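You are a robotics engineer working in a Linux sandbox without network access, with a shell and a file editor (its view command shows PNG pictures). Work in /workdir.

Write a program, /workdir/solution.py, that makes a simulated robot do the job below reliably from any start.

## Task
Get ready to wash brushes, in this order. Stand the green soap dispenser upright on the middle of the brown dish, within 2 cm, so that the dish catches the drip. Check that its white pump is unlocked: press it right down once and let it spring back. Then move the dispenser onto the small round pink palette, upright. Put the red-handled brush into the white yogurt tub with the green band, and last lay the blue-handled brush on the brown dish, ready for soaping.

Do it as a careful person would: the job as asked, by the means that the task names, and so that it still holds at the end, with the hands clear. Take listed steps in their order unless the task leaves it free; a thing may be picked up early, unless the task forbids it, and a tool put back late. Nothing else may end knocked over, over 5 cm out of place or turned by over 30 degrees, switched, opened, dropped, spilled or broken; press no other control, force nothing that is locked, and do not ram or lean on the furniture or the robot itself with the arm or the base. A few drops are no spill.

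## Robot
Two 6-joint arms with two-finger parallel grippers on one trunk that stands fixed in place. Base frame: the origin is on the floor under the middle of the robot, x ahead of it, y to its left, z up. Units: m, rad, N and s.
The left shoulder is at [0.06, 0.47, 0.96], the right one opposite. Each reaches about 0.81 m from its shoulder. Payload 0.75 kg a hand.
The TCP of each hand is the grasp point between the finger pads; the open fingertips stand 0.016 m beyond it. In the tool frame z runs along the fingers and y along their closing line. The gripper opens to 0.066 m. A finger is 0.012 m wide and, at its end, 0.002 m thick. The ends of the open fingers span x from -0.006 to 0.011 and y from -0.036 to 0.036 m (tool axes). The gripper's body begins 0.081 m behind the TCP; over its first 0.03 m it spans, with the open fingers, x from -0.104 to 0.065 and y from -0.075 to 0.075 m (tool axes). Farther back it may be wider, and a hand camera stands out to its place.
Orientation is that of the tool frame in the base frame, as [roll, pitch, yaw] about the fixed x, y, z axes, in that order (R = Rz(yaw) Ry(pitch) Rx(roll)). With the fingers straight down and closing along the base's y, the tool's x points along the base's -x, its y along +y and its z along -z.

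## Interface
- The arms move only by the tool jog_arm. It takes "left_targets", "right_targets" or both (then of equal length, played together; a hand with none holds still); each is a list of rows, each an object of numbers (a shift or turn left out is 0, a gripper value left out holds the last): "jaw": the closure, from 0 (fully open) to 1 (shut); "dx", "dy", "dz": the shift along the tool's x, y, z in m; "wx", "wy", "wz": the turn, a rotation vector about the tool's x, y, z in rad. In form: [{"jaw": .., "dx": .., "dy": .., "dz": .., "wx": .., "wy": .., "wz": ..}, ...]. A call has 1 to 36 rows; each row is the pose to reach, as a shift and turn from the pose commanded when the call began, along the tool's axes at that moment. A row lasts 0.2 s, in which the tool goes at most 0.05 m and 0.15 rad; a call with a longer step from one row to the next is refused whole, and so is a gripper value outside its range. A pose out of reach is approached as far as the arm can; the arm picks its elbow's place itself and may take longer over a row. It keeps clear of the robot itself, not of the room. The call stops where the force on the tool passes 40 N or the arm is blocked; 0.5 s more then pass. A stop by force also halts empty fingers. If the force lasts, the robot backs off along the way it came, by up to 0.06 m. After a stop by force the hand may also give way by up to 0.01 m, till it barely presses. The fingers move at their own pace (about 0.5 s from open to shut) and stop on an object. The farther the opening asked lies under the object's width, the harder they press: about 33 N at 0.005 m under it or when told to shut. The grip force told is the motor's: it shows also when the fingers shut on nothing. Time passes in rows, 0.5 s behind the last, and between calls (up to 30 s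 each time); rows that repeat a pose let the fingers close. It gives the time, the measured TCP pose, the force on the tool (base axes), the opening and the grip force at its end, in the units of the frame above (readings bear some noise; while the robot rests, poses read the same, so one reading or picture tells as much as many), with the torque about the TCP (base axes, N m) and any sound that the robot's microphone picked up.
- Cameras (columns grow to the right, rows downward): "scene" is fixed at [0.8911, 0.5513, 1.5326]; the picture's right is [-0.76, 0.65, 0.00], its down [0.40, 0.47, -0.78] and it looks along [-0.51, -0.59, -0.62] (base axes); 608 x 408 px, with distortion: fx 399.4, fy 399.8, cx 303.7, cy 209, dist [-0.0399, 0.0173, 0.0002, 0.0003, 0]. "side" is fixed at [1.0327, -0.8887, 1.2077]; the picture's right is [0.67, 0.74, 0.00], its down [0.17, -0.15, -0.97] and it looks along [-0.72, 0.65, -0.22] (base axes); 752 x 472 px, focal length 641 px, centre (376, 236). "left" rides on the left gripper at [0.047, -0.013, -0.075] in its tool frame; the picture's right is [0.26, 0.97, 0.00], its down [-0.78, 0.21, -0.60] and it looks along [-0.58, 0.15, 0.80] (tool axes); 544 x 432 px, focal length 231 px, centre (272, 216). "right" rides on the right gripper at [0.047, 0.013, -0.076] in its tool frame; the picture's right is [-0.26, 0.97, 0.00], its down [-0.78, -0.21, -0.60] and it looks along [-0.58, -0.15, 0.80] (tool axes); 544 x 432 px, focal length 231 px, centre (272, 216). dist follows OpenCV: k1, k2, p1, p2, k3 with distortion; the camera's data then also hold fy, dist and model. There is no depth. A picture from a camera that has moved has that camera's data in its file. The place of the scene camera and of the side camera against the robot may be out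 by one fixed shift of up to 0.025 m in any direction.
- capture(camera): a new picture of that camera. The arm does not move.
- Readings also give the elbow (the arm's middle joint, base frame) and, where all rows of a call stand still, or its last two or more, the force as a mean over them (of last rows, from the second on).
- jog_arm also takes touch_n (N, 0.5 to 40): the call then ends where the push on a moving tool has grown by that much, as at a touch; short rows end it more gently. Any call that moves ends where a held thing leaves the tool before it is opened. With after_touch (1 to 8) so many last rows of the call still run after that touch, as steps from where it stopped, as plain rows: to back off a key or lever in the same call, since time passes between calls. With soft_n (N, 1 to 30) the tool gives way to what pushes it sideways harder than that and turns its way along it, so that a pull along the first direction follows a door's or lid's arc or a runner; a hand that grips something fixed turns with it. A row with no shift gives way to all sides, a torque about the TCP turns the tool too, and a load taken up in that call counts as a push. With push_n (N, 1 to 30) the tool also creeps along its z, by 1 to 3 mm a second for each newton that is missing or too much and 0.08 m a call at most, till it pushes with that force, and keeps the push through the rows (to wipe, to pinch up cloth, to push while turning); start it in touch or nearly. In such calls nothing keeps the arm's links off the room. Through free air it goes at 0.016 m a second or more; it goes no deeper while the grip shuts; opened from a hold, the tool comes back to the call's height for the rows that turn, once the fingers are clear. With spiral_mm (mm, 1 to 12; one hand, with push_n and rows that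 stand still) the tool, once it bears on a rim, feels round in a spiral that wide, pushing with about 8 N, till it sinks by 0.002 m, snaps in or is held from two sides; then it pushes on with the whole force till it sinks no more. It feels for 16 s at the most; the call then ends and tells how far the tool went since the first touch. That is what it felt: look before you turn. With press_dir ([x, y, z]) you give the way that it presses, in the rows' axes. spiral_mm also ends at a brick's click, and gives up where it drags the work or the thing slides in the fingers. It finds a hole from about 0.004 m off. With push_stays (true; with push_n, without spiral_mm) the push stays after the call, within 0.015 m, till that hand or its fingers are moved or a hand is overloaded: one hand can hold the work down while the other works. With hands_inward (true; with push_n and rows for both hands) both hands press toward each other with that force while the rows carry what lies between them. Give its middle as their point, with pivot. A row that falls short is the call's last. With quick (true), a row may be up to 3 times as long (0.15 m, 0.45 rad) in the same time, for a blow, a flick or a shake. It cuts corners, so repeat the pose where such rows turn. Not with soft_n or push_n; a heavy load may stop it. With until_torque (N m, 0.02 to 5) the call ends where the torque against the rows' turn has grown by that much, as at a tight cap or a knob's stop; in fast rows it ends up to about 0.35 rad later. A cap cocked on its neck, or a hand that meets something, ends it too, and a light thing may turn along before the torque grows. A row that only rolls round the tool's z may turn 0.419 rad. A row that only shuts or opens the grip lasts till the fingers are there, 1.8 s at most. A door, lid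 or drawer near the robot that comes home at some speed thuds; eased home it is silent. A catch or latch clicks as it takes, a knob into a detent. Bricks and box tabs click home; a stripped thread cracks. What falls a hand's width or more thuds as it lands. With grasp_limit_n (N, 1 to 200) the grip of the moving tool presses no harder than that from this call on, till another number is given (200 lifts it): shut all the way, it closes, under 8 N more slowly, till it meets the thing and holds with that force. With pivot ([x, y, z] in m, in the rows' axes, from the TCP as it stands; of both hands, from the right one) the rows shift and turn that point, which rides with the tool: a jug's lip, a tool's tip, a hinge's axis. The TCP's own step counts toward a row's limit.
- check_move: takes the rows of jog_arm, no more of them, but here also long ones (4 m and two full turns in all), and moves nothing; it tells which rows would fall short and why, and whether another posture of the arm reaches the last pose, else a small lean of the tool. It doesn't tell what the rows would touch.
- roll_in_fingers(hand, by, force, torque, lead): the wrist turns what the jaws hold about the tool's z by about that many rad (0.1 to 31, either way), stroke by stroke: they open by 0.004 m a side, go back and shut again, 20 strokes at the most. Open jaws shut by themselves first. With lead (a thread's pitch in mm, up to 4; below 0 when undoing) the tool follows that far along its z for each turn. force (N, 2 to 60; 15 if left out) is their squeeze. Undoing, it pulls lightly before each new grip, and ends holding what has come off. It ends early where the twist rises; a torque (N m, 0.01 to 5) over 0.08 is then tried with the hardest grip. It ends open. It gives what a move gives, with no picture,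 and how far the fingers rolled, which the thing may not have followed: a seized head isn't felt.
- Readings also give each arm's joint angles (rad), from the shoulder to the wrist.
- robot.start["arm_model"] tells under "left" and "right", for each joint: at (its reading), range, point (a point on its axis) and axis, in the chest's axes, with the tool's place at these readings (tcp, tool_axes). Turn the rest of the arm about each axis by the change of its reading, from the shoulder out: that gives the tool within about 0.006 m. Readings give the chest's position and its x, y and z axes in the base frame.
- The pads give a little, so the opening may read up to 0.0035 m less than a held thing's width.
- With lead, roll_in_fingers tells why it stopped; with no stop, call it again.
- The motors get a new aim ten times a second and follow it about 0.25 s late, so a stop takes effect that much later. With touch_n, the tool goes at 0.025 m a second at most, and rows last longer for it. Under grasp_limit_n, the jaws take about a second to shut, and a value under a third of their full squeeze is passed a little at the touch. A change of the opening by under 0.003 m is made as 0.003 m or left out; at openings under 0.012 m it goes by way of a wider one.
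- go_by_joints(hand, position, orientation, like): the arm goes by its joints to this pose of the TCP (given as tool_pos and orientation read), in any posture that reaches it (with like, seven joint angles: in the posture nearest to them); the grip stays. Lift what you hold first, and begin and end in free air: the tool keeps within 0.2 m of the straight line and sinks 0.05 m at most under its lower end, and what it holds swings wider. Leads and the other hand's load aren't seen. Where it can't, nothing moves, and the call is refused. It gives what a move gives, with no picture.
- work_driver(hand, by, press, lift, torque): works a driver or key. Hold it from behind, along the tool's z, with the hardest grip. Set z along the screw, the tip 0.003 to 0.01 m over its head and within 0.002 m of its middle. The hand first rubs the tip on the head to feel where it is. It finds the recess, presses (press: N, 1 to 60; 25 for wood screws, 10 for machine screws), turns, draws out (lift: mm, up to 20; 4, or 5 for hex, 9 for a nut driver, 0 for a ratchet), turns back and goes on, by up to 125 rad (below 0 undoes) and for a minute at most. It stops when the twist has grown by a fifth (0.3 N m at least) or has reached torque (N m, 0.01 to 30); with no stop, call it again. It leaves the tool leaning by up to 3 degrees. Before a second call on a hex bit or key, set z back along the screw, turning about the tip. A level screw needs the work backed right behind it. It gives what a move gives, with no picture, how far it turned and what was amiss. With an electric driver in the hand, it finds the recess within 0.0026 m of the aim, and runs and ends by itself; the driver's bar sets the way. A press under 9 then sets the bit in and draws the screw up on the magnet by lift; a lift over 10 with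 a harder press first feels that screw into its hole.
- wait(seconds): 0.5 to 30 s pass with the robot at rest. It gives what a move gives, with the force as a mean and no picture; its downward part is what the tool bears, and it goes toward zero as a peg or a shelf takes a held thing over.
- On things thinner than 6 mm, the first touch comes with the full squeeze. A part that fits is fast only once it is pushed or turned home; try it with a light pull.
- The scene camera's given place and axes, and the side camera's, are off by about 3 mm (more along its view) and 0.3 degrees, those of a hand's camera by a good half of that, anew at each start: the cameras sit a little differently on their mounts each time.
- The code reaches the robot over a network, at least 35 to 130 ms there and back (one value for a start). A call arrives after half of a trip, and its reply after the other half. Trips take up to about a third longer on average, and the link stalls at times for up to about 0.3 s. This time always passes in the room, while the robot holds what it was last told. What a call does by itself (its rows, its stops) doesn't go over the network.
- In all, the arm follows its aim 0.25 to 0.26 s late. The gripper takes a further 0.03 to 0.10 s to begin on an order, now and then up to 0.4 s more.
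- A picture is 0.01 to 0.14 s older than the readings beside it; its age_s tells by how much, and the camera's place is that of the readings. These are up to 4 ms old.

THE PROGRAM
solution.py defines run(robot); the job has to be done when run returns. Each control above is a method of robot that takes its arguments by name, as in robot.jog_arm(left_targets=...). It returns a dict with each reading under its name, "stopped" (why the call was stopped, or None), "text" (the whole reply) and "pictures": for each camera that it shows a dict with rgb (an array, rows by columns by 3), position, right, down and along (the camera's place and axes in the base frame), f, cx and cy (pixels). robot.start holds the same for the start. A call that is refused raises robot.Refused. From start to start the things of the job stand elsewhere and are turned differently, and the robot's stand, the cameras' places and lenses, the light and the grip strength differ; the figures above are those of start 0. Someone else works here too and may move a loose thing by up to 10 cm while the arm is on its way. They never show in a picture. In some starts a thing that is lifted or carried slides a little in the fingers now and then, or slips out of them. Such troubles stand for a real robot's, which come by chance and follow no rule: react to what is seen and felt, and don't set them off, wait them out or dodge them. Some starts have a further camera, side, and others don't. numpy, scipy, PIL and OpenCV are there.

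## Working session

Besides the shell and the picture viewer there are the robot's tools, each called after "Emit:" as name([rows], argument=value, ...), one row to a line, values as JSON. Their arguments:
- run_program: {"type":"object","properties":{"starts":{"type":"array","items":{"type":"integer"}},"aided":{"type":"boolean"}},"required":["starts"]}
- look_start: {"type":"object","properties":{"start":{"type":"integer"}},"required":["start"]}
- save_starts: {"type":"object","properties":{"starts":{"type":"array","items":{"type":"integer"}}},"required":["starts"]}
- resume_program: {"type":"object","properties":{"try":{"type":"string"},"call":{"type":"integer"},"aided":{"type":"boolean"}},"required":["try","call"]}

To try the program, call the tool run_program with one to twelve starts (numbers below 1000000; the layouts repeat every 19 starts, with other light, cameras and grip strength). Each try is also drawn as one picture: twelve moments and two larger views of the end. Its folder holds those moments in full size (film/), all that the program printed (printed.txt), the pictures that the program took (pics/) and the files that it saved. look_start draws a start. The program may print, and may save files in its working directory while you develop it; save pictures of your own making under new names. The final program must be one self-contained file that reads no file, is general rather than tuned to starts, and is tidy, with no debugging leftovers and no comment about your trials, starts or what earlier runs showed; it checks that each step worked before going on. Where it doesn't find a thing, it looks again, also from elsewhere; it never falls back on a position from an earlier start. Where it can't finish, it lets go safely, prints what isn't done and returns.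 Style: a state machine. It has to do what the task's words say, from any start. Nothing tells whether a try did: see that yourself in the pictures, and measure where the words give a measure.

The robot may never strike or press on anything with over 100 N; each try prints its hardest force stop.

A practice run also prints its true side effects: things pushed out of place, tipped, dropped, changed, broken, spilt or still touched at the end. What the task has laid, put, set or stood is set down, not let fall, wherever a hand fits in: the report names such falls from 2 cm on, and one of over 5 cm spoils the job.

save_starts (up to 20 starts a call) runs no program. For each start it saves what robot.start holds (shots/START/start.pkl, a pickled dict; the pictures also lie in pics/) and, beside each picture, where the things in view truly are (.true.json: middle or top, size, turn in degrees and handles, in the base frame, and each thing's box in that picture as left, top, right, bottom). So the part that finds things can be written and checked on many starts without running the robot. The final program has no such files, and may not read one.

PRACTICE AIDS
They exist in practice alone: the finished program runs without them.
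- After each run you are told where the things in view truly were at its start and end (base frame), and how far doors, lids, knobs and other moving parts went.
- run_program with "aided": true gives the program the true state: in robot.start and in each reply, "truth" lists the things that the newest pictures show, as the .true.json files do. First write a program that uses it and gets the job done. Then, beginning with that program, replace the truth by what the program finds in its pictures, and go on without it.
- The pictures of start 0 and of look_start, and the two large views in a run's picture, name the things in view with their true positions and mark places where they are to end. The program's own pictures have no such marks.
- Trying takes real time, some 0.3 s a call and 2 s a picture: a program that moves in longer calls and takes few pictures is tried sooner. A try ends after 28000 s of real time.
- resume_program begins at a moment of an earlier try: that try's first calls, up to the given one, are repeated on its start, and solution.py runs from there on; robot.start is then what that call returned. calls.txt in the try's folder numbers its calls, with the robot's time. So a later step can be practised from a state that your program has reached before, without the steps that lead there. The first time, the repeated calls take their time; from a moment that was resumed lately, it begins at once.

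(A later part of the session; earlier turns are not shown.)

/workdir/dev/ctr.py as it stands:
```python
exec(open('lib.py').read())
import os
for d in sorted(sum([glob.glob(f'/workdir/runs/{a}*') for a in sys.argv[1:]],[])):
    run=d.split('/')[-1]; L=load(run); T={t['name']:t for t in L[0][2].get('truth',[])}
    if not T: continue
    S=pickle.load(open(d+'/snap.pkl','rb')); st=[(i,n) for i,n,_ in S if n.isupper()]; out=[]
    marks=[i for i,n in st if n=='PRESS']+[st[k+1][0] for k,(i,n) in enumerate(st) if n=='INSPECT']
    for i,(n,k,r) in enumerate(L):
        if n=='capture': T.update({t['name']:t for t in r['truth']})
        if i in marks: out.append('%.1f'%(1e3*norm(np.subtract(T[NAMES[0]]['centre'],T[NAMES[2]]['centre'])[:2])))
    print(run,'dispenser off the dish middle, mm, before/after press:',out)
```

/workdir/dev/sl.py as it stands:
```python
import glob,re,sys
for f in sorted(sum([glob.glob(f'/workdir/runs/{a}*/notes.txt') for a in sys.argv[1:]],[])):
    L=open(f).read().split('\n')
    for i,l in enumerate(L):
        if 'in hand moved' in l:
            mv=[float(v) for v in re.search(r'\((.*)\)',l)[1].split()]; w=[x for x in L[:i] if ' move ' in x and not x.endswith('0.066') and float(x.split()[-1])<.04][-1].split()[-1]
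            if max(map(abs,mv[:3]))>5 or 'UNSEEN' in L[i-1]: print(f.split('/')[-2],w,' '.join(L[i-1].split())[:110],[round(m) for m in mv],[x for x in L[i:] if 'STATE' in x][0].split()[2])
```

Emit:
run_program(starts=[94,98,99,100,101,102,103,104,105,106,107,108], aided=true)

```text
start 94: the program ran to its end; ended at 253 s after 172 calls; force stops 0; side effects: none; picture: runs/028_start94/film.png
truly, at the start (base frame, m): soap dispenser middle [0.664, -0.161, 0.848], turned 90.0 degrees; glazed dish middle [0.537, -0.031, 0.793], turned 174.0 degrees; soap dispenser pump middle [0.664, -0.171, 0.938], slid to -0.0 (shut 0.0, open 0.013); round palette middle [0.355, -0.094, 0.786], turned -68.0 degrees; wash brush middle [0.498, 0.258, 0.786], turned -90.0 degrees; yogurt tub middle [0.633, 0.161, 0.844], turned 0.0 degrees; glaze brush middle [0.44, 0.216, 0.786], turned -93.0 degrees; string spool middle [0.36, 0.45, 0.818], turned 90.0 degrees
truly, at the end (base frame, m): soap dispenser middle [0.355, -0.094, 0.861], turned 75.0 degrees; glazed dish middle [0.537, -0.031, 0.793], turned 174.0 degrees; soap dispenser pump middle [0.353, -0.103, 0.95], slid to -0.0 (shut 0.0, open 0.013); round palette middle [0.355, -0.094, 0.786], turned -68.0 degrees; wash brush middle [0.617, 0.17, 0.871], turned -26.0 degrees; yogurt tub middle [0.633, 0.161, 0.844], turned 0.0 degrees; glaze brush middle [0.538, -0.029, 0.811], turned -63.0 degrees; string spool middle [0.36, 0.45, 0.818], turned 90.0 degrees; twine offcut middle [0.46, 0.454, 0.782]
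truly, parts that move: soap dispenser pump slides from 0 (shut) to 13 (open) mm: -0 at the start, -0 to 13 on the way, -0 at the end; stickered laptop lid turns from 0 (shut) to 135 (open) degrees: 107 at the start, 107 to 107 on the way, 107 at the end

start 98: the program ran to its end; ended at 423 s after 263 calls; force stops 0; side effects: none; picture: runs/028_start98/film.png
truly, at the start (base frame, m): soap dispenser middle [0.507, -0.294, 0.848], turned 90.0 degrees; glazed dish middle [0.61, -0.093, 0.793], turned -52.0 degrees; soap dispenser pump middle [0.507, -0.304, 0.938], slid to -0.0 (shut 0.0, open 0.013); round palette middle [0.376, -0.183, 0.786], turned 47.0 degrees; wash brush middle [0.545, 0.247, 0.786], turned -175.0 degrees; yogurt tub middle [0.645, 0.103, 0.844], turned -175.0 degrees; glaze brush middle [0.37, 0.25, 0.786], turned -115.0 degrees
truly, at the end (base frame, m): soap dispenser middle [0.376, -0.182, 0.861], turned 108.0 degrees; glazed dish middle [0.61, -0.093, 0.793], turned -53.0 degrees; soap dispenser pump middle [0.379, -0.191, 0.95], slid to -0.0 (shut 0.0, open 0.013); round palette middle [0.376, -0.183, 0.786], turned 47.0 degrees; wash brush middle [0.644, 0.128, 0.878], turned -90.0 degrees; yogurt tub middle [0.645, 0.103, 0.844], turned -175.0 degrees; glaze brush middle [0.608, -0.095, 0.811], turned -150.0 degrees; string spool middle [0.36, 0.45, 0.818], turned 90.0 degrees; twine offcut middle [0.46, 0.454, 0.782]; card set middle [0.64, 0.388, 0.819], turned 108.0 degrees; card set middle [0.645, 0.386, 0.822], turned 120.0 degrees; card set middle [0.649, 0.387, 0.825], turned 112.0 degrees; card set middle [0.655, 0.382, 0.828], turned 117.0 degrees; paperback book middle [0.643, 0.364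, 0.797], turned 110.0 degrees
truly, parts that move: soap dispenser pump slides from 0 (shut) to 13 (open) mm: -0 at the start, -0 to 13 on the way, -0 at the end; stickered laptop lid turns from 0 (shut) to 135 (open) degrees: 107 at the start, 107 to 107 on the way, 107 at the end
201 Setback: stopped in row 16 (right hand): the held thing left the tool; the commanded pose is now the measured one.

start 99: the program ran to its end; ended at 329 s after 211 calls; force stops 0; side effects: none; picture: runs/028_start99/film.png
truly, at the start (base frame, m): soap dispenser middle [0.672, -0.128, 0.848], turned 90.0 degrees; glazed dish middle [0.519, -0.017, 0.793], turned -93.0 degrees; soap dispenser pump middle [0.672, -0.138, 0.938], slid to -0.0 (shut 0.0, open 0.013); round palette middle [0.531, -0.188, 0.786], turned 15.0 degrees; wash brush middle [0.468, 0.243, 0.786], turned 96.0 degrees; yogurt tub middle [0.568, 0.133, 0.844], turned 88.0 degrees; glaze brush middle [0.423, 0.026, 0.786], turned -90.0 degrees
truly, at the end (base frame, m): soap dispenser middle [0.535, -0.185, 0.861], turned 106.0 degrees; glazed dish middle [0.519, -0.017, 0.793], turned -92.0 degrees; soap dispenser pump middle [0.537, -0.195, 0.95], slid to -0.0 (shut 0.0, open 0.013); round palette middle [0.531, -0.188, 0.786], turned 15.0 degrees; wash brush middle [0.589, 0.133, 0.871], turned 177.0 degrees; yogurt tub middle [0.57, 0.134, 0.844], turned 87.0 degrees; glaze brush middle [0.518, -0.016, 0.811], turned -44.0 degrees; string spool middle [0.36, 0.45, 0.818], turned 90.0 degrees; twine offcut middle [0.46, 0.454, 0.782]; card set middle [0.64, 0.388, 0.819], turned 108.0 degrees; card set middle [0.645, 0.386, 0.822], turned 120.0 degrees; card set middle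 [0.649, 0.387, 0.825], turned 112.0 degrees; card set middle [0.655, 0.383, 0.828], turned 117.0 degrees; card set middle [0.638, 0.393, 0.816], turned 116.0 degrees
truly, parts that move: soap dispenser pump slides from 0 (shut) to 13 (open) mm: -0 at the start, -0 to 13 on the way, -0 at the end; stickered laptop lid turns from 0 (shut) to 135 (open) degrees: 107 at the start, 107 to 107 on the way, 107 at the end
140 Setback: stopped in row 14 (left hand): the held thing left the tool; the commanded pose is now the measured one.

start 100: the program ran to its end; ended at 309 s after 196 calls; force stops 0; side effects: none; picture: runs/028_start100/film.png
truly, at the start (base frame, m): soap dispenser middle [0.64, -0.223, 0.848], turned 90.0 degrees; glazed dish middle [0.597, 0.041, 0.793], turned 9.0 degrees; soap dispenser pump middle [0.64, -0.233, 0.938], slid to -0.0 (shut 0.0, open 0.013); round palette middle [0.431, -0.13, 0.786], turned 159.0 degrees; wash brush middle [0.422, 0.333, 0.786], turned -8.0 degrees; yogurt tub middle [0.597, 0.21, 0.844], turned 92.0 degrees; glaze brush middle [0.358, 0.143, 0.786], turned 122.0 degrees
truly, at the end (base frame, m): soap dispenser middle [0.431, -0.129, 0.861], turned 120.0 degrees; glazed dish middle [0.597, 0.041, 0.793], turned 9.0 degrees; soap dispenser pump middle [0.436, -0.138, 0.95], slid to -0.0 (shut 0.0, open 0.013); round palette middle [0.431, -0.13, 0.786], turned 159.0 degrees; wash brush middle [0.574, 0.202, 0.878], turned 21.0 degrees; yogurt tub middle [0.597, 0.21, 0.844], turned 92.0 degrees; glaze brush middle [0.599, 0.041, 0.811], turned -15.0 degrees; string spool middle [0.36, 0.5, 0.818], turned 90.0 degrees
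truly, parts that move: soap dispenser pump slides from 0 (shut) to 13 (open) mm: -0 at the start, -0 to 13 on the way, -0 at the end; stickered laptop lid turns from 0 (shut) to 135 (open) degrees: 107 at the start, 107 to 107 on the way, 107 at the end

start 101: the program ran to its end; ended at 344 s after 215 calls; force stops 0; side effects: none; picture: runs/028_start101/film.png
truly, at the start (base frame, m): soap dispenser middle [0.478, -0.219, 0.848], turned 90.0 degrees; glazed dish middle [0.605, -0.046, 0.793], turned 19.0 degrees; soap dispenser pump middle [0.478, -0.229, 0.938], slid to -0.0 (shut 0.0, open 0.013); round palette middle [0.364, -0.216, 0.786], turned -98.0 degrees; wash brush middle [0.474, 0.157, 0.786], turned 88.0 degrees; yogurt tub middle [0.643, 0.163, 0.844], turned 91.0 degrees; glaze brush middle [0.331, 0.194, 0.786], turned -108.0 degrees
truly, at the end (base frame, m): soap dispenser middle [0.365, -0.216, 0.861], turned 88.0 degrees; glazed dish middle [0.605, -0.046, 0.793], turned 19.0 degrees; soap dispenser pump middle [0.365, -0.226, 0.95], slid to -0.0 (shut 0.0, open 0.013); round palette middle [0.364, -0.216, 0.786], turned -98.0 degrees; wash brush middle [0.625, 0.147, 0.878], turned 44.0 degrees; yogurt tub middle [0.644, 0.163, 0.844], turned 90.0 degrees; glaze brush middle [0.605, -0.045, 0.811], turned -48.0 degrees; string spool middle [0.36, 0.45, 0.818], turned 90.0 degrees; twine offcut middle [0.46, 0.454, 0.782]; card set middle [0.64, 0.388, 0.819], turned 108.0 degrees; card set middle [0.645, 0.386, 0.822], turned 120.0 degrees; card set middle [0.649, 0.387, 0.825], turned 112.0 degrees; card set middle [0.655, 0.382, 0.828], turned 117.0 degrees
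truly, parts that move: soap dispenser pump slides from 0 (shut) to 13 (open) mm: -0 at the start, -0 to 13 on the way, -0 at the end; stickered laptop lid turns from 0 (shut) to 135 (open) degrees: 107 at the start, 107 to 107 on the way, 107 at the end
95 Setback: stopped in row 4 (right hand): the held thing left the tool; the commanded pose is now the measured one.
149 Setback: the fingers missed the red brush.

start 102: the program ran to its end; ended at 265 s after 167 calls; force stops 0; side effects: none; picture: runs/028_start102/film.png
truly, at the start (base frame, m): soap dispenser middle [0.56, -0.147, 0.848], turned 90.0 degrees; glazed dish middle [0.571, 0.02, 0.793], turned 12.0 degrees; soap dispenser pump middle [0.56, -0.157, 0.938], slid to -0.0 (shut 0.0, open 0.013); round palette middle [0.446, -0.199, 0.786], turned -100.0 degrees; wash brush middle [0.439, 0.251, 0.786], turned 84.0 degrees; yogurt tub middle [0.612, 0.206, 0.844], turned 44.0 degrees; glaze brush middle [0.349, 0.251, 0.786], turned -107.0 degrees
truly, at the end (base frame, m): soap dispenser middle [0.447, -0.197, 0.861], turned 105.0 degrees; glazed dish middle [0.571, 0.02, 0.793], turned 12.0 degrees; soap dispenser pump middle [0.449, -0.207, 0.95], slid to -0.0 (shut 0.0, open 0.013); round palette middle [0.446, -0.199, 0.786], turned -100.0 degrees; wash brush middle [0.605, 0.18, 0.877], turned 70.0 degrees; yogurt tub middle [0.612, 0.206, 0.844], turned 44.0 degrees; glaze brush middle [0.57, 0.02, 0.811], turned -47.0 degrees; string spool middle [0.36, 0.5, 0.818], turned 90.0 degrees
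truly, parts that move: soap dispenser pump slides from 0 (shut) to 13 (open) mm: -0 at the start, -0 to 13 on the way, -0 at the end; stickered laptop lid turns from 0 (shut) to 135 (open) degrees: 107 at the start, 107 to 107 on the way, 107 at the end

start 103: the program ran to its end; ended at 250 s after 168 calls; force stops 0; side effects: none; picture: runs/028_start103/film.png
truly, at the start (base frame, m): soap dispenser middle [0.531, -0.179, 0.848], turned 90.0 degrees; glazed dish middle [0.424, 0.045, 0.793], turned 2.0 degrees; soap dispenser pump middle [0.531, -0.189, 0.938], slid to -0.0 (shut 0.0, open 0.013); round palette middle [0.384, -0.182, 0.786], turned 132.0 degrees; wash brush middle [0.475, 0.249, 0.786], turned -73.0 degrees; yogurt tub middle [0.624, 0.197, 0.844], turned 157.0 degrees; glaze brush middle [0.377, 0.231, 0.786], turned -88.0 degrees; string spool middle [0.36, 0.5, 0.818], turned 90.0 degrees
truly, at the end (base frame, m): soap dispenser middle [0.385, -0.182, 0.861], turned 104.0 degrees; glazed dish middle [0.424, 0.045, 0.793], turned 2.0 degrees; soap dispenser pump middle [0.387, -0.192, 0.95], slid to -0.0 (shut 0.0, open 0.013); round palette middle [0.384, -0.182, 0.786], turned 132.0 degrees; wash brush middle [0.614, 0.22, 0.878], turned -68.0 degrees; yogurt tub middle [0.624, 0.197, 0.844], turned 157.0 degrees; glaze brush middle [0.425, 0.045, 0.811], turned -88.0 degrees; string spool middle [0.36, 0.5, 0.818], turned 90.0 degrees
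truly, parts that move: soap dispenser pump slides from 0 (shut) to 13 (open) mm: -0 at the start, -0 to 13 on the way, -0 at the end; stickered laptop lid turns from 0 (shut) to 135 (open) degrees: 107 at the start, 107 to 107 on the way, 107 at the end

start 104: the program ran to its end; ended at 269 s after 166 calls; force stops 0; side effects: none; picture: runs/028_start104/film.png
truly, at the start (base frame, m): soap dispenser middle [0.515, -0.184, 0.848], turned 90.0 degrees; glazed dish middle [0.465, -0.016, 0.793], turned 91.0 degrees; soap dispenser pump middle [0.515, -0.194, 0.938], slid to -0.0 (shut 0.0, open 0.013); round palette middle [0.391, -0.213, 0.786], turned 4.0 degrees; wash brush middle [0.498, 0.24, 0.786], turned -84.0 degrees; yogurt tub middle [0.611, 0.118, 0.844], turned 14.0 degrees; glaze brush middle [0.358, 0.194, 0.786], turned 125.0 degrees; string spool middle [0.36, 0.45, 0.818], turned 90.0 degrees
truly, at the end (base frame, m): soap dispenser middle [0.39, -0.211, 0.861], turned 90.0 degrees; glazed dish middle [0.465, -0.016, 0.793], turned 91.0 degrees; soap dispenser pump middle [0.39, -0.221, 0.95], slid to -0.0 (shut 0.0, open 0.013); round palette middle [0.391, -0.213, 0.786], turned 4.0 degrees; wash brush middle [0.611, 0.142, 0.878], turned -91.0 degrees; yogurt tub middle [0.612, 0.117, 0.844], turned 14.0 degrees; glaze brush middle [0.466, -0.015, 0.811], turned -25.0 degrees; string spool middle [0.36, 0.45, 0.818], turned 90.0 degrees; twine offcut middle [0.46, 0.454, 0.782]; card set middle [0.64, 0.388, 0.819], turned 108.0 degrees; card set middle [0.645, 0.386, 0.822], turned 120.0 degrees; card set middle [0.649, 0.387, 0.825], turned 112.0 degrees; card set middle [0.655, 0.382, 0.828], turned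 117.0 degrees; card set middle [0.638, 0.393, 0.816], turned 116.0 degrees; paperback book middle [0.643, 0.364, 0.797], turned 110.0 degrees
truly, parts that move: soap dispenser pump slides from 0 (shut) to 13 (open) mm: -0 at the start, -0 to 13 on the way, -0 at the end; stickered laptop lid turns from 0 (shut) to 135 (open) degrees: 107 at the start, 107 to 107 on the way, 107 at the end

start 105: the program ran to its end; ended at 303 s after 200 calls; force stops 0; side effects: none; picture: runs/028_start105/film.png
truly, at the start (base frame, m): soap dispenser middle [0.452, -0.18, 0.848], turned 90.0 degrees; glazed dish middle [0.589, 0.004, 0.793], turned -157.0 degrees; soap dispenser pump middle [0.452, -0.19, 0.938], slid to -0.0 (shut 0.0, open 0.013); round palette middle [0.351, -0.018, 0.786], turned 144.0 degrees; wash brush middle [0.458, 0.255, 0.786], turned 108.0 degrees; yogurt tub middle [0.598, 0.233, 0.844], turned 166.0 degrees; glaze brush middle [0.332, 0.253, 0.786], turned -100.0 degrees
truly, at the end (base frame, m): soap dispenser middle [0.351, -0.018, 0.861], turned 111.0 degrees; glazed dish middle [0.589, 0.004, 0.793], turned -157.0 degrees; soap dispenser pump middle [0.354, -0.027, 0.95], slid to -0.0 (shut 0.0, open 0.013); round palette middle [0.351, -0.018, 0.786], turned 144.0 degrees; wash brush middle [0.608, 0.21, 0.878], turned 112.0 degrees; yogurt tub middle [0.598, 0.233, 0.844], turned 166.0 degrees; glaze brush middle [0.591, 0.002, 0.811], turned -41.0 degrees; string spool middle [0.36, 0.5, 0.818], turned 90.0 degrees
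truly, parts that move: soap dispenser pump slides from 0 (shut) to 13 (open) mm: -0 at the start, -0 to 13 on the way, -0 at the end; stickered laptop lid turns from 0 (shut) to 135 (open) degrees: 107 at the start, 107 to 107 on the way, 107 at the end

start 106: the program ran to its end; ended at 273 s after 172 calls; force stops 0; side effects: none; picture: runs/028_start106/film.png
truly, at the start (base frame, m): soap dispenser middle [0.621, -0.06, 0.848], turned 90.0 degrees; glazed dish middle [0.485, -0.01, 0.793], turned -1.0 degrees; soap dispenser pump middle [0.621, -0.07, 0.938], slid to -0.0 (shut 0.0, open 0.013); round palette middle [0.516, -0.183, 0.786], turned 76.0 degrees; wash brush middle [0.481, 0.258, 0.786], turned 114.0 degrees; yogurt tub middle [0.631, 0.186, 0.844], turned -4.0 degrees; glaze brush middle [0.366, 0.105, 0.786], turned 80.0 degrees; string spool middle [0.36, 0.45, 0.818], turned 90.0 degrees
truly, at the end (base frame, m): soap dispenser middle [0.518, -0.182, 0.861], turned 89.0 degrees; glazed dish middle [0.485, -0.01, 0.793], turned -1.0 degrees; soap dispenser pump middle [0.518, -0.192, 0.95], slid to -0.0 (shut 0.0, open 0.013); round palette middle [0.516, -0.183, 0.786], turned 76.0 degrees; wash brush middle [0.63, 0.161, 0.878], turned 89.0 degrees; yogurt tub middle [0.631, 0.187, 0.844], turned -4.0 degrees; glaze brush middle [0.484, -0.009, 0.811], turned 51.0 degrees; string spool middle [0.36, 0.45, 0.818], turned 90.0 degrees; twine offcut middle [0.46, 0.454, 0.782]; card set middle [0.64, 0.388, 0.819], turned 108.0 degrees; card set middle [0.645, 0.386, 0.822], turned 120.0 degrees; card set middle [0.649, 0.387, 0.825], turned 112.0 degrees; card set middle [0.655, 0.383, 0.828], turned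 117.0 degrees; paperback book middle [0.643, 0.365, 0.797], turned 110.0 degrees
truly, parts that move: soap dispenser pump slides from 0 (shut) to 13 (open) mm: -0 at the start, -0 to 13 on the way, -0 at the end; stickered laptop lid turns from 0 (shut) to 135 (open) degrees: 107 at the start, 107 to 107 on the way, 107 at the end
106 Setback: the red brush is not in sight.

start 107: the program ran to its end; ended at 319 s after 194 calls; force stops 0; side effects: none; picture: runs/028_start107/film.png
truly, at the start (base frame, m): soap dispenser middle [0.627, -0.28, 0.848], turned 90.0 degrees; glazed dish middle [0.593, -0.091, 0.793], turned 4.0 degrees; soap dispenser pump middle [0.627, -0.29, 0.938], slid to -0.0 (shut 0.0, open 0.013); round palette middle [0.439, -0.235, 0.786], turned 37.0 degrees; wash brush middle [0.486, 0.154, 0.786], turned 86.0 degrees; yogurt tub middle [0.588, 0.115, 0.844], turned -11.0 degrees; glaze brush middle [0.406, -0.068, 0.786], turned 22.0 degrees; string spool middle [0.36, 0.4, 0.818], turned 90.0 degrees
truly, at the end (base frame, m): soap dispenser middle [0.441, -0.235, 0.861], turned 89.0 degrees; glazed dish middle [0.593, -0.091, 0.793], turned 4.0 degrees; soap dispenser pump middle [0.44, -0.245, 0.95], slid to -0.0 (shut 0.0, open 0.013); round palette middle [0.439, -0.235, 0.786], turned 37.0 degrees; wash brush middle [0.596, 0.095, 0.872], turned 86.0 degrees; yogurt tub middle [0.588, 0.115, 0.844], turned -11.0 degrees; glaze brush middle [0.596, -0.092, 0.811], turned 22.0 degrees; string spool middle [0.36, 0.4, 0.818], turned 90.0 degrees; twine offcut middle [0.46, 0.404, 0.782]; card set middle [0.64, 0.338, 0.819], turned 108.0 degrees; card set middle [0.645, 0.336, 0.822], turned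 120.0 degrees; card set middle [0.649, 0.337, 0.825], turned 112.0 degrees; card set middle [0.655, 0.332, 0.828], turned 117.0 degrees; paperback book middle [0.643, 0.314, 0.797], turned 110.0 degrees
truly, parts that move: soap dispenser pump slides from 0 (shut) to 13 (open) mm: -0 at the start, -0 to 13 on the way, -0 at the end; stickered laptop lid turns from 0 (shut) to 135 (open) degrees: 107 at the start, 107 to 107 on the way, 107 at the end

start 108: the program ran to its end; ended at 389 s after 245 calls; force stops 0; side effects: none; picture: runs/028_start108/film.png
truly, at the start (base frame, m): soap dispenser middle [0.527, -0.174, 0.848], turned 90.0 degrees; glazed dish middle [0.607, -0.046, 0.793], turned 170.0 degrees; soap dispenser pump middle [0.527, -0.184, 0.938], slid to -0.0 (shut 0.0, open 0.013); round palette middle [0.343, -0.051, 0.786], turned 6.0 degrees; wash brush middle [0.47, 0.213, 0.786], turned -93.0 degrees; yogurt tub middle [0.574, 0.249, 0.844], turned 154.0 degrees; glaze brush middle [0.354, 0.111, 0.786], turned -122.0 degrees; string spool middle [0.36, 0.5, 0.818], turned 90.0 degrees
truly, at the end (base frame, m): soap dispenser middle [0.343, -0.052, 0.861], turned 110.0 degrees; glazed dish middle [0.607, -0.046, 0.793], turned 170.0 degrees; soap dispenser pump middle [0.346, -0.061, 0.95], slid to -0.0 (shut 0.0, open 0.013); round palette middle [0.343, -0.051, 0.786], turned 6.0 degrees; wash brush middle [0.552, 0.239, 0.878], turned 22.0 degrees; yogurt tub middle [0.575, 0.249, 0.844], turned 154.0 degrees; glaze brush middle [0.608, -0.047, 0.811], turned -45.0 degrees; string spool middle [0.36, 0.5, 0.818], turned 90.0 degrees
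truly, parts that move: soap dispenser pump slides from 0 (shut) to 13 (open) mm: -0 at the start, -0 to 13 on the way, -0 at the end; stickered laptop lid turns from 0 (shut) to 135 (open) degrees: 107 at the start, 107 to 107 on the way, 107 at the end
125 Setback: stopped in row 9 (left hand): the held thing left the tool; the commanded pose is now the measured one.
```

```bash
cd /workdir/dev; export OMP_NUM_THREADS=1; cp -r parts parts_v7; python sm.py 028 | cut -c1-220; python sl.py 028; awk '$1>=128 && $1<=158' ../runs/028_start101/notes.txt | grep -v "find \(soap\|pink\|brown\|yog\|blue\)" | cut -c1-170; awk '$1>=100 && $1<=112' ../runs/028_start106/notes.txt | grep -v "find \(soap\|pink\|brown\|yog\|blue\)" | cut -c1-170
```

```text
028_start94 Rtcas|Rpi|Ltcas|Ltcas|Ltcas|k wall=446,231MB so0.73 yo0.72 br0.80 pi0.76 re0.79 bl1.03
    81:pink~0.43 128:soapERR10@0.75 145:redERR9@1.01 155:soapERR8@0.84 155:pink~0.54 167:soapERR9@0.74
028_start98 Rtcas|Rpi|Rtcas|LtcasLtcas|LtcasRtcR?RtcasRtcas|k wall=725,237MB so0.64 yo0.70 br0.90 pi0.75 re0.67 bl0.69
    21:redERR8@0.67 134:red~0.00 194:redERR13@0.99 223:redERR11@0.98 233:redERR11@0.98 237:redERR11@0.98 247:redERR11@0.98 258:redERR11@0.98
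    201 PRINT Setback: stopped in row 16 (right hand): the held thing left the tool; the commanded pose is now the measured one.
028_start99 Rtcas|Rpi|Rtcas|LtcasLtcR?Ltcacas|Ltcas|k wall=562,235MB so0.65 yo0.71 br0.83 pi0.80 re0.82 bl0.87
    38:red~0.00 49:yogurt~0.53 79:soapERR10@0.65 79:yogurt~0.44 79:brown~0.55 79:blue~0.56 83:soap~0.56 129:red~0.00
    140 PRINT Setback: stopped in row 14 (left hand): the held thing left the tool; the commanded pose is now the measured one.
028_start100 Rtcas|Lpi|Rtcas|Ltcas|LtcasLtcas|k wall=530,231MB so0.72 yo0.73 br0.82 pi0.65 re0.89 bl0.79
028_start101 Rtcacas|Rpi|RtcR?Rtcas|LtR?Ltcas|Ltcas|k wall=607,235MB so0.74 yo0.76 br0.86 pi0.71 re0.77 bl0.65
    26:soap~0.58 44:red~0.51 44:blueERR9@1.04 55:red~0.44 60:red~0.37 81:red~0.29 85:brown~0.50 113:soap~0.61 126:blueERR7@1.04 137:blueERR9@0.65 141:blueERR9@1.05 148:red~0.00 215:redERR10@0.77
    95 PRINT Setback: stopped in row 4 (right hand): the held thing left the tool; the commanded pose is now the measured one.
    149 PRINT Setback: the fingers missed the red brush.
028_start102 Rtcas|Lpi|Rtcas|Ltcas|Ltcas|k wall=459,230MB so0.65 yo0.59 br0.90 pi0.89 re0.90 bl1.01
    21:yogurt~0.48
028_start103 Rtcas|Lpi|Rtcas|Ltcas|Ltcas|k wall=443,231MB so0.71 yo0.80 br0.88 pi0.68 re0.86 bl0.92
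    21:yogurt~0.53 141:redERR9@0.92
028_start104 Rtcas|Lpi|Rtcas|Ltcas|Ltcas|k wall=480,234MB so0.82 yo0.78 br0.91 pi0.78 re0.72 bl0.80
    25:soap~0.53 77:brown~0.38 81:soap~0.39 137:redERR8@0.99
028_start105 Rtcas|Lpi|Rtcacas|LtcasLtcas|Ltcas|k wall=534,235MB so0.66 yo0.72 br0.90 pi0.66 re0.76 bl0.79
    57:blueERR7@1.09 76:blueERR7@1.08 84:soap~0.59 137:blue~0.38 137:red~0.00 141:soap~0.60 164:blueERR12@0.85 170:redERR7@0.86 181:soap~0.00 195:soap~0.36
028_start106 Rtcas|Lpi|Rtcas|LtR?Ltcas|Rtcas|k wall=483,234MB so0.67 yo0.63 br0.79 pi0.75 re0.87 bl0.97
    106:red~0.59 106:blue~0.00 128:pink~0.59
    106 PRINT Setback: the red brush is not in sight.
028_start107 Rtcas|Rpi|Rtcas|LtcasLtcas|Rtcas|k wall=582,229MB so0.78 yo0.81 br0.80 pi0.71 re0.78 bl0.83
    26:soap~0.55 39:blue~0.00 81:brown~0.50 85:soap~0.00 135:red~0.00 161:redERR14@0.78
028_start108 Rtcas|Rpi|Rtcacas|LtcR?LtcasLtcas|LtcasLtcas|k wall=694,232MB so0.64 yo0.68 br0.93 pi0.64 re0.93 bl0.92
    53:blue~0.25 75:blue~0.24 160:red~0.00 166:soap~0.60 228:pink~0.48 240:pink~0.46
    125 PRINT Setback: stopped in row 9 (left hand): the held thing left the tool; the commanded pose is now the measured one.
028_start107 0.0111 150 find red brush 0.83 (584.6 97.9 1025.5) yaw 92 tilt 89.1 err (-3.4 1.9 1.5) tyaw 92.0 ttilt 78 [0, 2, 5, 4, 6, 9] SET_DOWN
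028_start108 0.021 89 find soap dispenser 0.75 (597.5 -39.5 859.5) yaw -114 tilt 6.1 err (-2.5 -0.5 3.5) tyaw 65.0 ttilt 4 [6, 0, -45, -114, 4, -191] CARRY
028_start94 0.0126 128 find red brush 0.79 (617.8 168.0 1014.6) yaw -22 tilt 107.9 err (0.8 2.0 -4.4) tyaw -24.0 ttilt 107 [3, -5, -1, 4, 0, 0] SET_DOWN
128     move r (366.6 -214.5 926.3) miss (-0.2 -0.6 0.2 0.7 -3.0 0.4) F [3.5, 1.5, 3.5] load 3.0 w 0.029
129     move r (367.0 -213.3 917.2) miss (0.3 0.6 1.1 1.1 -3.6 -4.2) F [-3.1, -1.4, 5.4] load 3.0 w 0.029
130     move r (367.3 -212.8 917.1) miss (0.6 1.1 2.0 3.7 -6.1 0.7) F [-14.7, -1.9, 5.9] load 0.0 w 0.029
131     TRUE soap dispenser [0.366, -0.216, 0.861] 88.0 1 [0.792, 0.929] None
133     grip r 0.0655 0.0 (367.7 -213.9 914.3) [ 0.23  0.49  1.87  1.25  1.21 -2.32]
134     move r (379.6 -273.7 948.4) miss (1.2 -0.0 -0.7 -2.9 -1.9 -1.2) F [-2.1, 2.0, -10.5] load 0.0 w 0.0655
137   find red brush 1.00  (474.7 160.8 786.0) yaw 89 tilt 0.0 err (0.7 3.8 0.0) tyaw 88.0 ttilt 0
137 STATE CHOOSE t=205 cpu=36 wall=370
137 PRINT Done: stand the dispenser on the palette.
137 STATE CHOOSE t=205 cpu=36 wall=370
137   plan left grasp (-67.3 -0.0 12.9) [-0.21  0.   -0.98] goal (643.8 144.7 879.1) [-0.67  1.    1.02 -0.23  0.99  1.01] [-0.73  1.1   1.18  2.37  1.05 -2.12]
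137 STATE TAKE t=205 cpu=42 wall=382
138     move r (558.3 -107.9 1115.9) miss (-0.6 0.8 -1.3 -2.7 1.4 6.3) F [4.5, 0.6, 5.2] load 0.0 w 0.0655
139     move l (475.1 108.9 869.3) miss (1.5 0.8 1.9 -4.0 -3.5 6.1) F [-13.0, 8.4, -0.6] load 0.0 w 0.0659
141   find red brush 1.12  (475.1 158.8 786.0) yaw 89 tilt 0.0 err (1.1 1.8 0.0) tyaw 88.0 ttilt 0
142     move l (474.9 96.6 817.2) miss (1.1 1.4 0.6 -3.7 3.0 0.6) F [-16.5, 12.7, 2.7] load 0.0 w 0.0359
143     move l (475.0 96.4 816.5) miss (1.3 1.1 -0.0 0.2 -1.0 -0.4) F [-17.1, 14.6, 1.4] load 0.0 w 0.0359
144     move l (475.5 96.2 815.7) miss (1.7 0.9 -0.8 -1.9 -3.8 0.1) F [-0.3, 0.7, 3.2] load 0.0 w 0.0359
145     move l (474.7 95.9 816.3) miss (1.0 0.6 -0.2 -0.8 -2.0 -0.3) F [14.2, -11.0, -5.8] load 0.0 w 0.0359
146     move l (473.7 91.2 799.5) miss (-0.0 -0.3 0.6 1.8 1.0 -3.7) F [-15.4, 13.3, 3.7] load 0.0 w 0.0359
147     TRUE wash brush [0.505, 0.216, 0.786] 88.0 0 [0.78, 0.792] None
148   find red brush 0.00 UNSEEN (475.1 158.8 786.0) yaw 89 tilt 0.0 err (-29.9 -57.2 0.0) tyaw 88.0 ttilt 0
149     grip l 0.0 22.7 (474.6 89.5 799.7) [-0.68  1.01  1.   -0.24  0.99  1.  ]
149 PRINT Setback: the fingers missed the red brush.
149 STATE RECOVER t=231 cpu=43 wall=413
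150     grip l 0.0359 0.1 (474.6 89.4 799.5) [-0.68  1.01  1.   -0.24  0.99  1.  ]
151     move l (475.5 105.0 868.8) miss (0.8 0.6 0.9 -1.8 1.3 3.1) F [3.1, -2.5, -8.4] load 0.0 w 0.0359
151 STATE SEARCH t=236 cpu=43 wall=419
152     move l (359.9 159.7 1083.7) miss (-0.1 -0.3 3.7 -11.3 -6.3 0.5) F [12.0, -11.1, 4.8] load 0.0 w 0.0659
153     move r (359.7 -160.0 1079.3) miss (-0.3 0.0 -0.7 0.7 5.7 -3.5) F [16.5, 15.5, 9.3] load 0.0 w 0.0655
156   find red brush 1.14  (505.4 216.9 786.0) yaw 88 tilt 0.0 err (0.4 0.9 0.0) tyaw 88.0 ttilt 0
156 STATE CHOOSE t=243 cpu=44 wall=432
156   plan left grasp (-67.5 0.0 11.9) [-0.21  0.   -0.98] goal (629.3 149.2 879.1) [-0.55  0.98  1.07 -0.25  0.98 -1.99] [-0.41  0.97  1.46 -2.67  1.1   0.15]
156 STATE TAKE t=243 cpu=53 wall=445
157     move r (494.1 5.3 1074.4) miss (-2.1 0.8 -0.1 -5.9 9.5 4.4) F [-17.2, -19.8, -8.3] load 0.0 w 0.0655
102   find red brush 1.04  (480.9 258.3 786.0) yaw 114 tilt 0.0 err (-0.1 0.3 0.0) tyaw 114.0 ttilt 0
102 STATE CHOOSE t=159 cpu=32 wall=301
102 PRINT Done: stand the dispenser on the palette.
102 STATE CHOOSE t=159 cpu=32 wall=301
102   plan left grasp (-35.0 -0.0 11.0) [-0.  0. -1.] goal (643.8 185.6 886.6) [-0.5   0.9   1.2  -0.02  1.04  0.67] [-0.62  0.89  1.3   1.96  0.68 -2.25]
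102 STATE TAKE t=159 cpu=35 wall=306
103     move r (541.7 -155.4 1169.8) miss (-0.1 -0.4 0.3 -4.2 -4.0 -3.0) F [-21.6, -9.2, -14.9] load 0.0 w 0.066
104     move l (494.1 226.1 866.6) miss (-0.7 -0.1 -0.4 -2.4 -0.7 3.8) F [3.2, -2.7, 4.7] load 0.0 w 0.066
105     TRUE wash brush [0.474, 0.253, 0.786] 113.0 0 [0.78, 0.792] None
106     TRUE wash brush [0.437, 0.225, 0.786] 117.0 0 [0.78, 0.792] None
106   find red brush 0.59 UNSEEN (480.9 258.3 786.0) yaw 114 tilt 0.0 err (43.9 33.3 0.0) tyaw 117.0 ttilt 0
106 PRINT Setback: the red brush is not in sight.
106 STATE RECOVER t=172 cpu=36 wall=324
107     grip l 0.036 0.0 (493.5 226.8 865.0) [-0.5   0.79  1.15 -0.02  1.21  0.66]
108     move l (494.0 226.9 935.9) miss (0.3 0.1 0.8 -2.3 -6.1 -1.1) F [-0.7, 0.7, -7.8] load 0.0 w 0.036
108 STATE SEARCH t=178 cpu=36 wall=330
109     move r (359.1 -159.8 1081.2) miss (-0.9 0.2 1.2 3.1 -2.4 2.9) F [13.4, 13.2, 7.5] load 0.0 w 0.066
110     move l (362.0 160.3 1081.8) miss (2.0 0.3 1.8 -2.3 -6.5 0.2) F [0.2, 1.7, -8.8] load 0.0 w 0.066
111     TRUE wash brush [0.423, 0.215, 0.786] 120.0 0 [0.78, 0.792] None
```

```bash
cd /workdir/runs; grep "TRUE soap dispenser pump" 02[4-8]*/notes.txt | cut -c1-170 | head -20; awk '$1>=84 && $1<=112' 028_start108/notes.txt | grep -v "find \(red\|pink\|brown\|yog\|blue\)" | cut -c1-170;  cd ../dev; python ctr.py 027 028 | cut -d' ' -f1,10- | tr '\n' ' '
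```

```text
025_start67/notes.txt:76     TRUE soap dispenser pump [0.355, -0.029, 0.948] None None None 0.0017
025_start67/notes.txt:77     TRUE soap dispenser pump [0.355, -0.029, 0.948] None None None 0.0019
025_start67/notes.txt:84     TRUE soap dispenser pump [0.353, -0.029, 0.948] None None None 0.0017
025_start67/notes.txt:91     TRUE soap dispenser pump [0.405, -0.046, 0.944] None None None -0.0
026_start54/notes.txt:135     TRUE soap dispenser pump [0.429, -0.015, 0.944] None None None 0.0003
026_start54/notes.txt:139     TRUE soap dispenser pump [0.428, -0.014, 0.944] None None None -0.0
028_start108/notes.txt:108     TRUE soap dispenser pump [0.347, -0.061, 0.95] None None None 0.0004
028_start108/notes.txt:112     TRUE soap dispenser pump [0.346, -0.061, 0.95] None None None -0.0
84     grip r 0.0285 22.9 (607.0 -45.6 912.2) [ 0.54  1.02  1.03  1.64  0.52 -2.01]
84 STATE CARRY t=141 cpu=30 wall=280
85     move r (605.9 -45.2 950.5) miss (-1.0 0.4 -1.7 -3.4 -2.3 -2.4) F [2.5, 0.9, -11.8] load 3.0 w 0.0285
86     move r (590.0 -46.0 961.7) miss (2.1 -0.2 9.5 8.3 -13.5 -7.6) F [16.5, 10.4, -6.6] load 3.0 w 0.021
86 STATE AIM t=144 cpu=30 wall=285
87     TRUE soap dispenser [0.6, -0.039, 0.856] 65.0 4 [0.784, 0.928] None
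89   find soap dispenser 0.75  (597.5 -39.5 859.5) yaw -114 tilt 6.1 err (-2.5 -0.5 3.5) tyaw 65.0 ttilt 4
89   in hand moved (6.4 -0.5 -45.1 -113.7 4.5 -190.7)
89 STATE CARRY t=144 cpu=31 wall=289
90     move r (591.1 -46.2 1009.4) miss (1.0 -0.4 -3.3 -3.7 4.5 -1.4) F [0.2, 2.1, -10.2] load 3.0 w 0.021
91     move r (572.3 -47.1 1009.8) miss (0.9 0.4 -2.6 -3.6 4.2 -6.5) F [20.5, 13.3, -6.8] load 3.0 w 0.021
92     move r (553.0 -49.5 1009.2) miss (0.2 -0.3 -2.0 -5.4 0.2 -1.9) F [19.5, 12.2, -7.3] load 3.0 w 0.021
93     move r (515.8 -52.9 1009.8) miss (0.1 -0.3 -0.7 -2.5 0.2 -2.5) F [19.2, 12.6, -6.2] load 3.0 w 0.021
94     move r (497.5 -54.4 1005.5) miss (0.4 -0.2 0.1 -3.9 -0.7 -0.4) F [16.2, 11.0, -7.6] load 3.0 w 0.021
95     move r (477.1 -55.9 997.3) miss (-1.5 -0.1 -0.3 -3.6 -0.5 1.0) F [12.7, 7.3, -9.3] load 3.0 w 0.021
96     move r (440.1 -58.9 986.0) miss (-1.2 0.3 -0.9 -1.9 -4.9 4.1) F [16.6, 9.6, -8.3] load 3.0 w 0.021
97     move r (422.0 -60.6 986.5) miss (-0.8 0.3 -0.0 -0.4 -7.8 8.2) F [14.8, 9.5, -7.6] load 3.0 w 0.021
98     move r (404.1 -62.1 985.8) miss (-0.1 0.5 -0.3 -2.5 1.1 -2.2) F [15.4, 10.3, -8.0] load 3.0 w 0.021
99     move r (367.0 -65.4 983.7) miss (-0.1 0.4 -0.4 -2.6 -4.5 2.6) F [11.5, 7.1, -10.0] load 3.0 w 0.021
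100     move r (348.8 -67.6 982.9) miss (0.3 -0.1 -0.2 3.5 -2.0 0.3) F [14.3, 9.8, -9.7] load 3.0 w 0.021
100 STATE AIM t=161 cpu=31 wall=320
101     TRUE soap dispenser [0.343, -0.049, 0.878] 110.0 3 [0.807, 0.949] None
103   find soap dispenser 0.87  (342.1 -47.9 878.8) yaw -71 tilt 2.6 err (-0.9 1.1 0.8) tyaw 110.0 ttilt 3
103   in hand moved (-0.3 4.6 -3.3 41.7 2.6 -24.2)
103 STATE SET_DOWN t=161 cpu=32 wall=325
104     move r (349.7 -64.5 990.1) miss (1.2 0.9 0.0 -3.3 -1.7 -2.3) F [0.9, -0.3, -11.5] load 3.0 w 0.021
105     move r (348.8 -65.0 976.4) miss (0.3 0.4 1.0 -2.1 -7.6 2.6) F [2.4, 1.4, 3.7] load 3.0 w 0.021
106     move r (348.1 -65.3 966.3) miss (-0.5 0.1 1.0 -0.6 -6.4 -1.5) F [2.6, -0.2, 3.2] load 3.0 w 0.021
107     move r (348.3 -65.1 965.9) miss (-0.3 0.3 1.6 2.3 -1.5 -0.1) F [-11.6, -6.3, 3.1] load 0.0 w 0.021
108     TRUE soap dispenser [0.343, -0.052, 0.861] 110.0 0 [0.792, 0.929] None
108     TRUE soap dispenser pump [0.347, -0.061, 0.95] None None None 0.0004
110     grip r 0.066 0.1 (348.8 -65.1 964.1) [ 0.6   0.66  1.58  1.41  1.22 -2.22]
111     move r (372.7 -128.0 982.2) miss (-1.5 -0.4 -0.7 -4.2 5.7 4.1) F [5.9, 4.5, -8.0] load 0.0 w 0.066
112     TRUE soap dispenser pump [0.346, -0.061, 0.95] None None None -0.0
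027_start66 ['2.0', '2.0'] 027_start67 ['0.0', '0.0'] 027_start88 ['1.4', '1.4'] 027_start89 ['1.4', '1.4'] 027_start90 ['1.4', '1.4'] 027_start91 ['0.0', '0.0'] 027_start92 ['1.0', '1.0'] 027_start93 ['2.2', '2.2'] 027_start94 [] 027_start95 ['2.2', '2.2'] 027_start96 ['1.4', '1.4'] 027_start97 ['3.0', '3.0'] 028_start100 ['1.4', '1.4'] 028_start101 ['1.4', '1.4'] 028_start102 ['1.0', '1.0'] 028_start103 ['1.0', '1.0'] 028_start104 ['3.6', '3.6'] 028_start105 ['2.0', '2.0'] 028_start106 ['1.4', '1.4'] 028_start107 ['1.0', '1.0'] 028_start108 ['1.0', '1.0'] 028_start94 ['1.4', '1.4'] 028_start98 ['2.2', '2.2'] 028_start99 ['2.2', '2.2'] 
```

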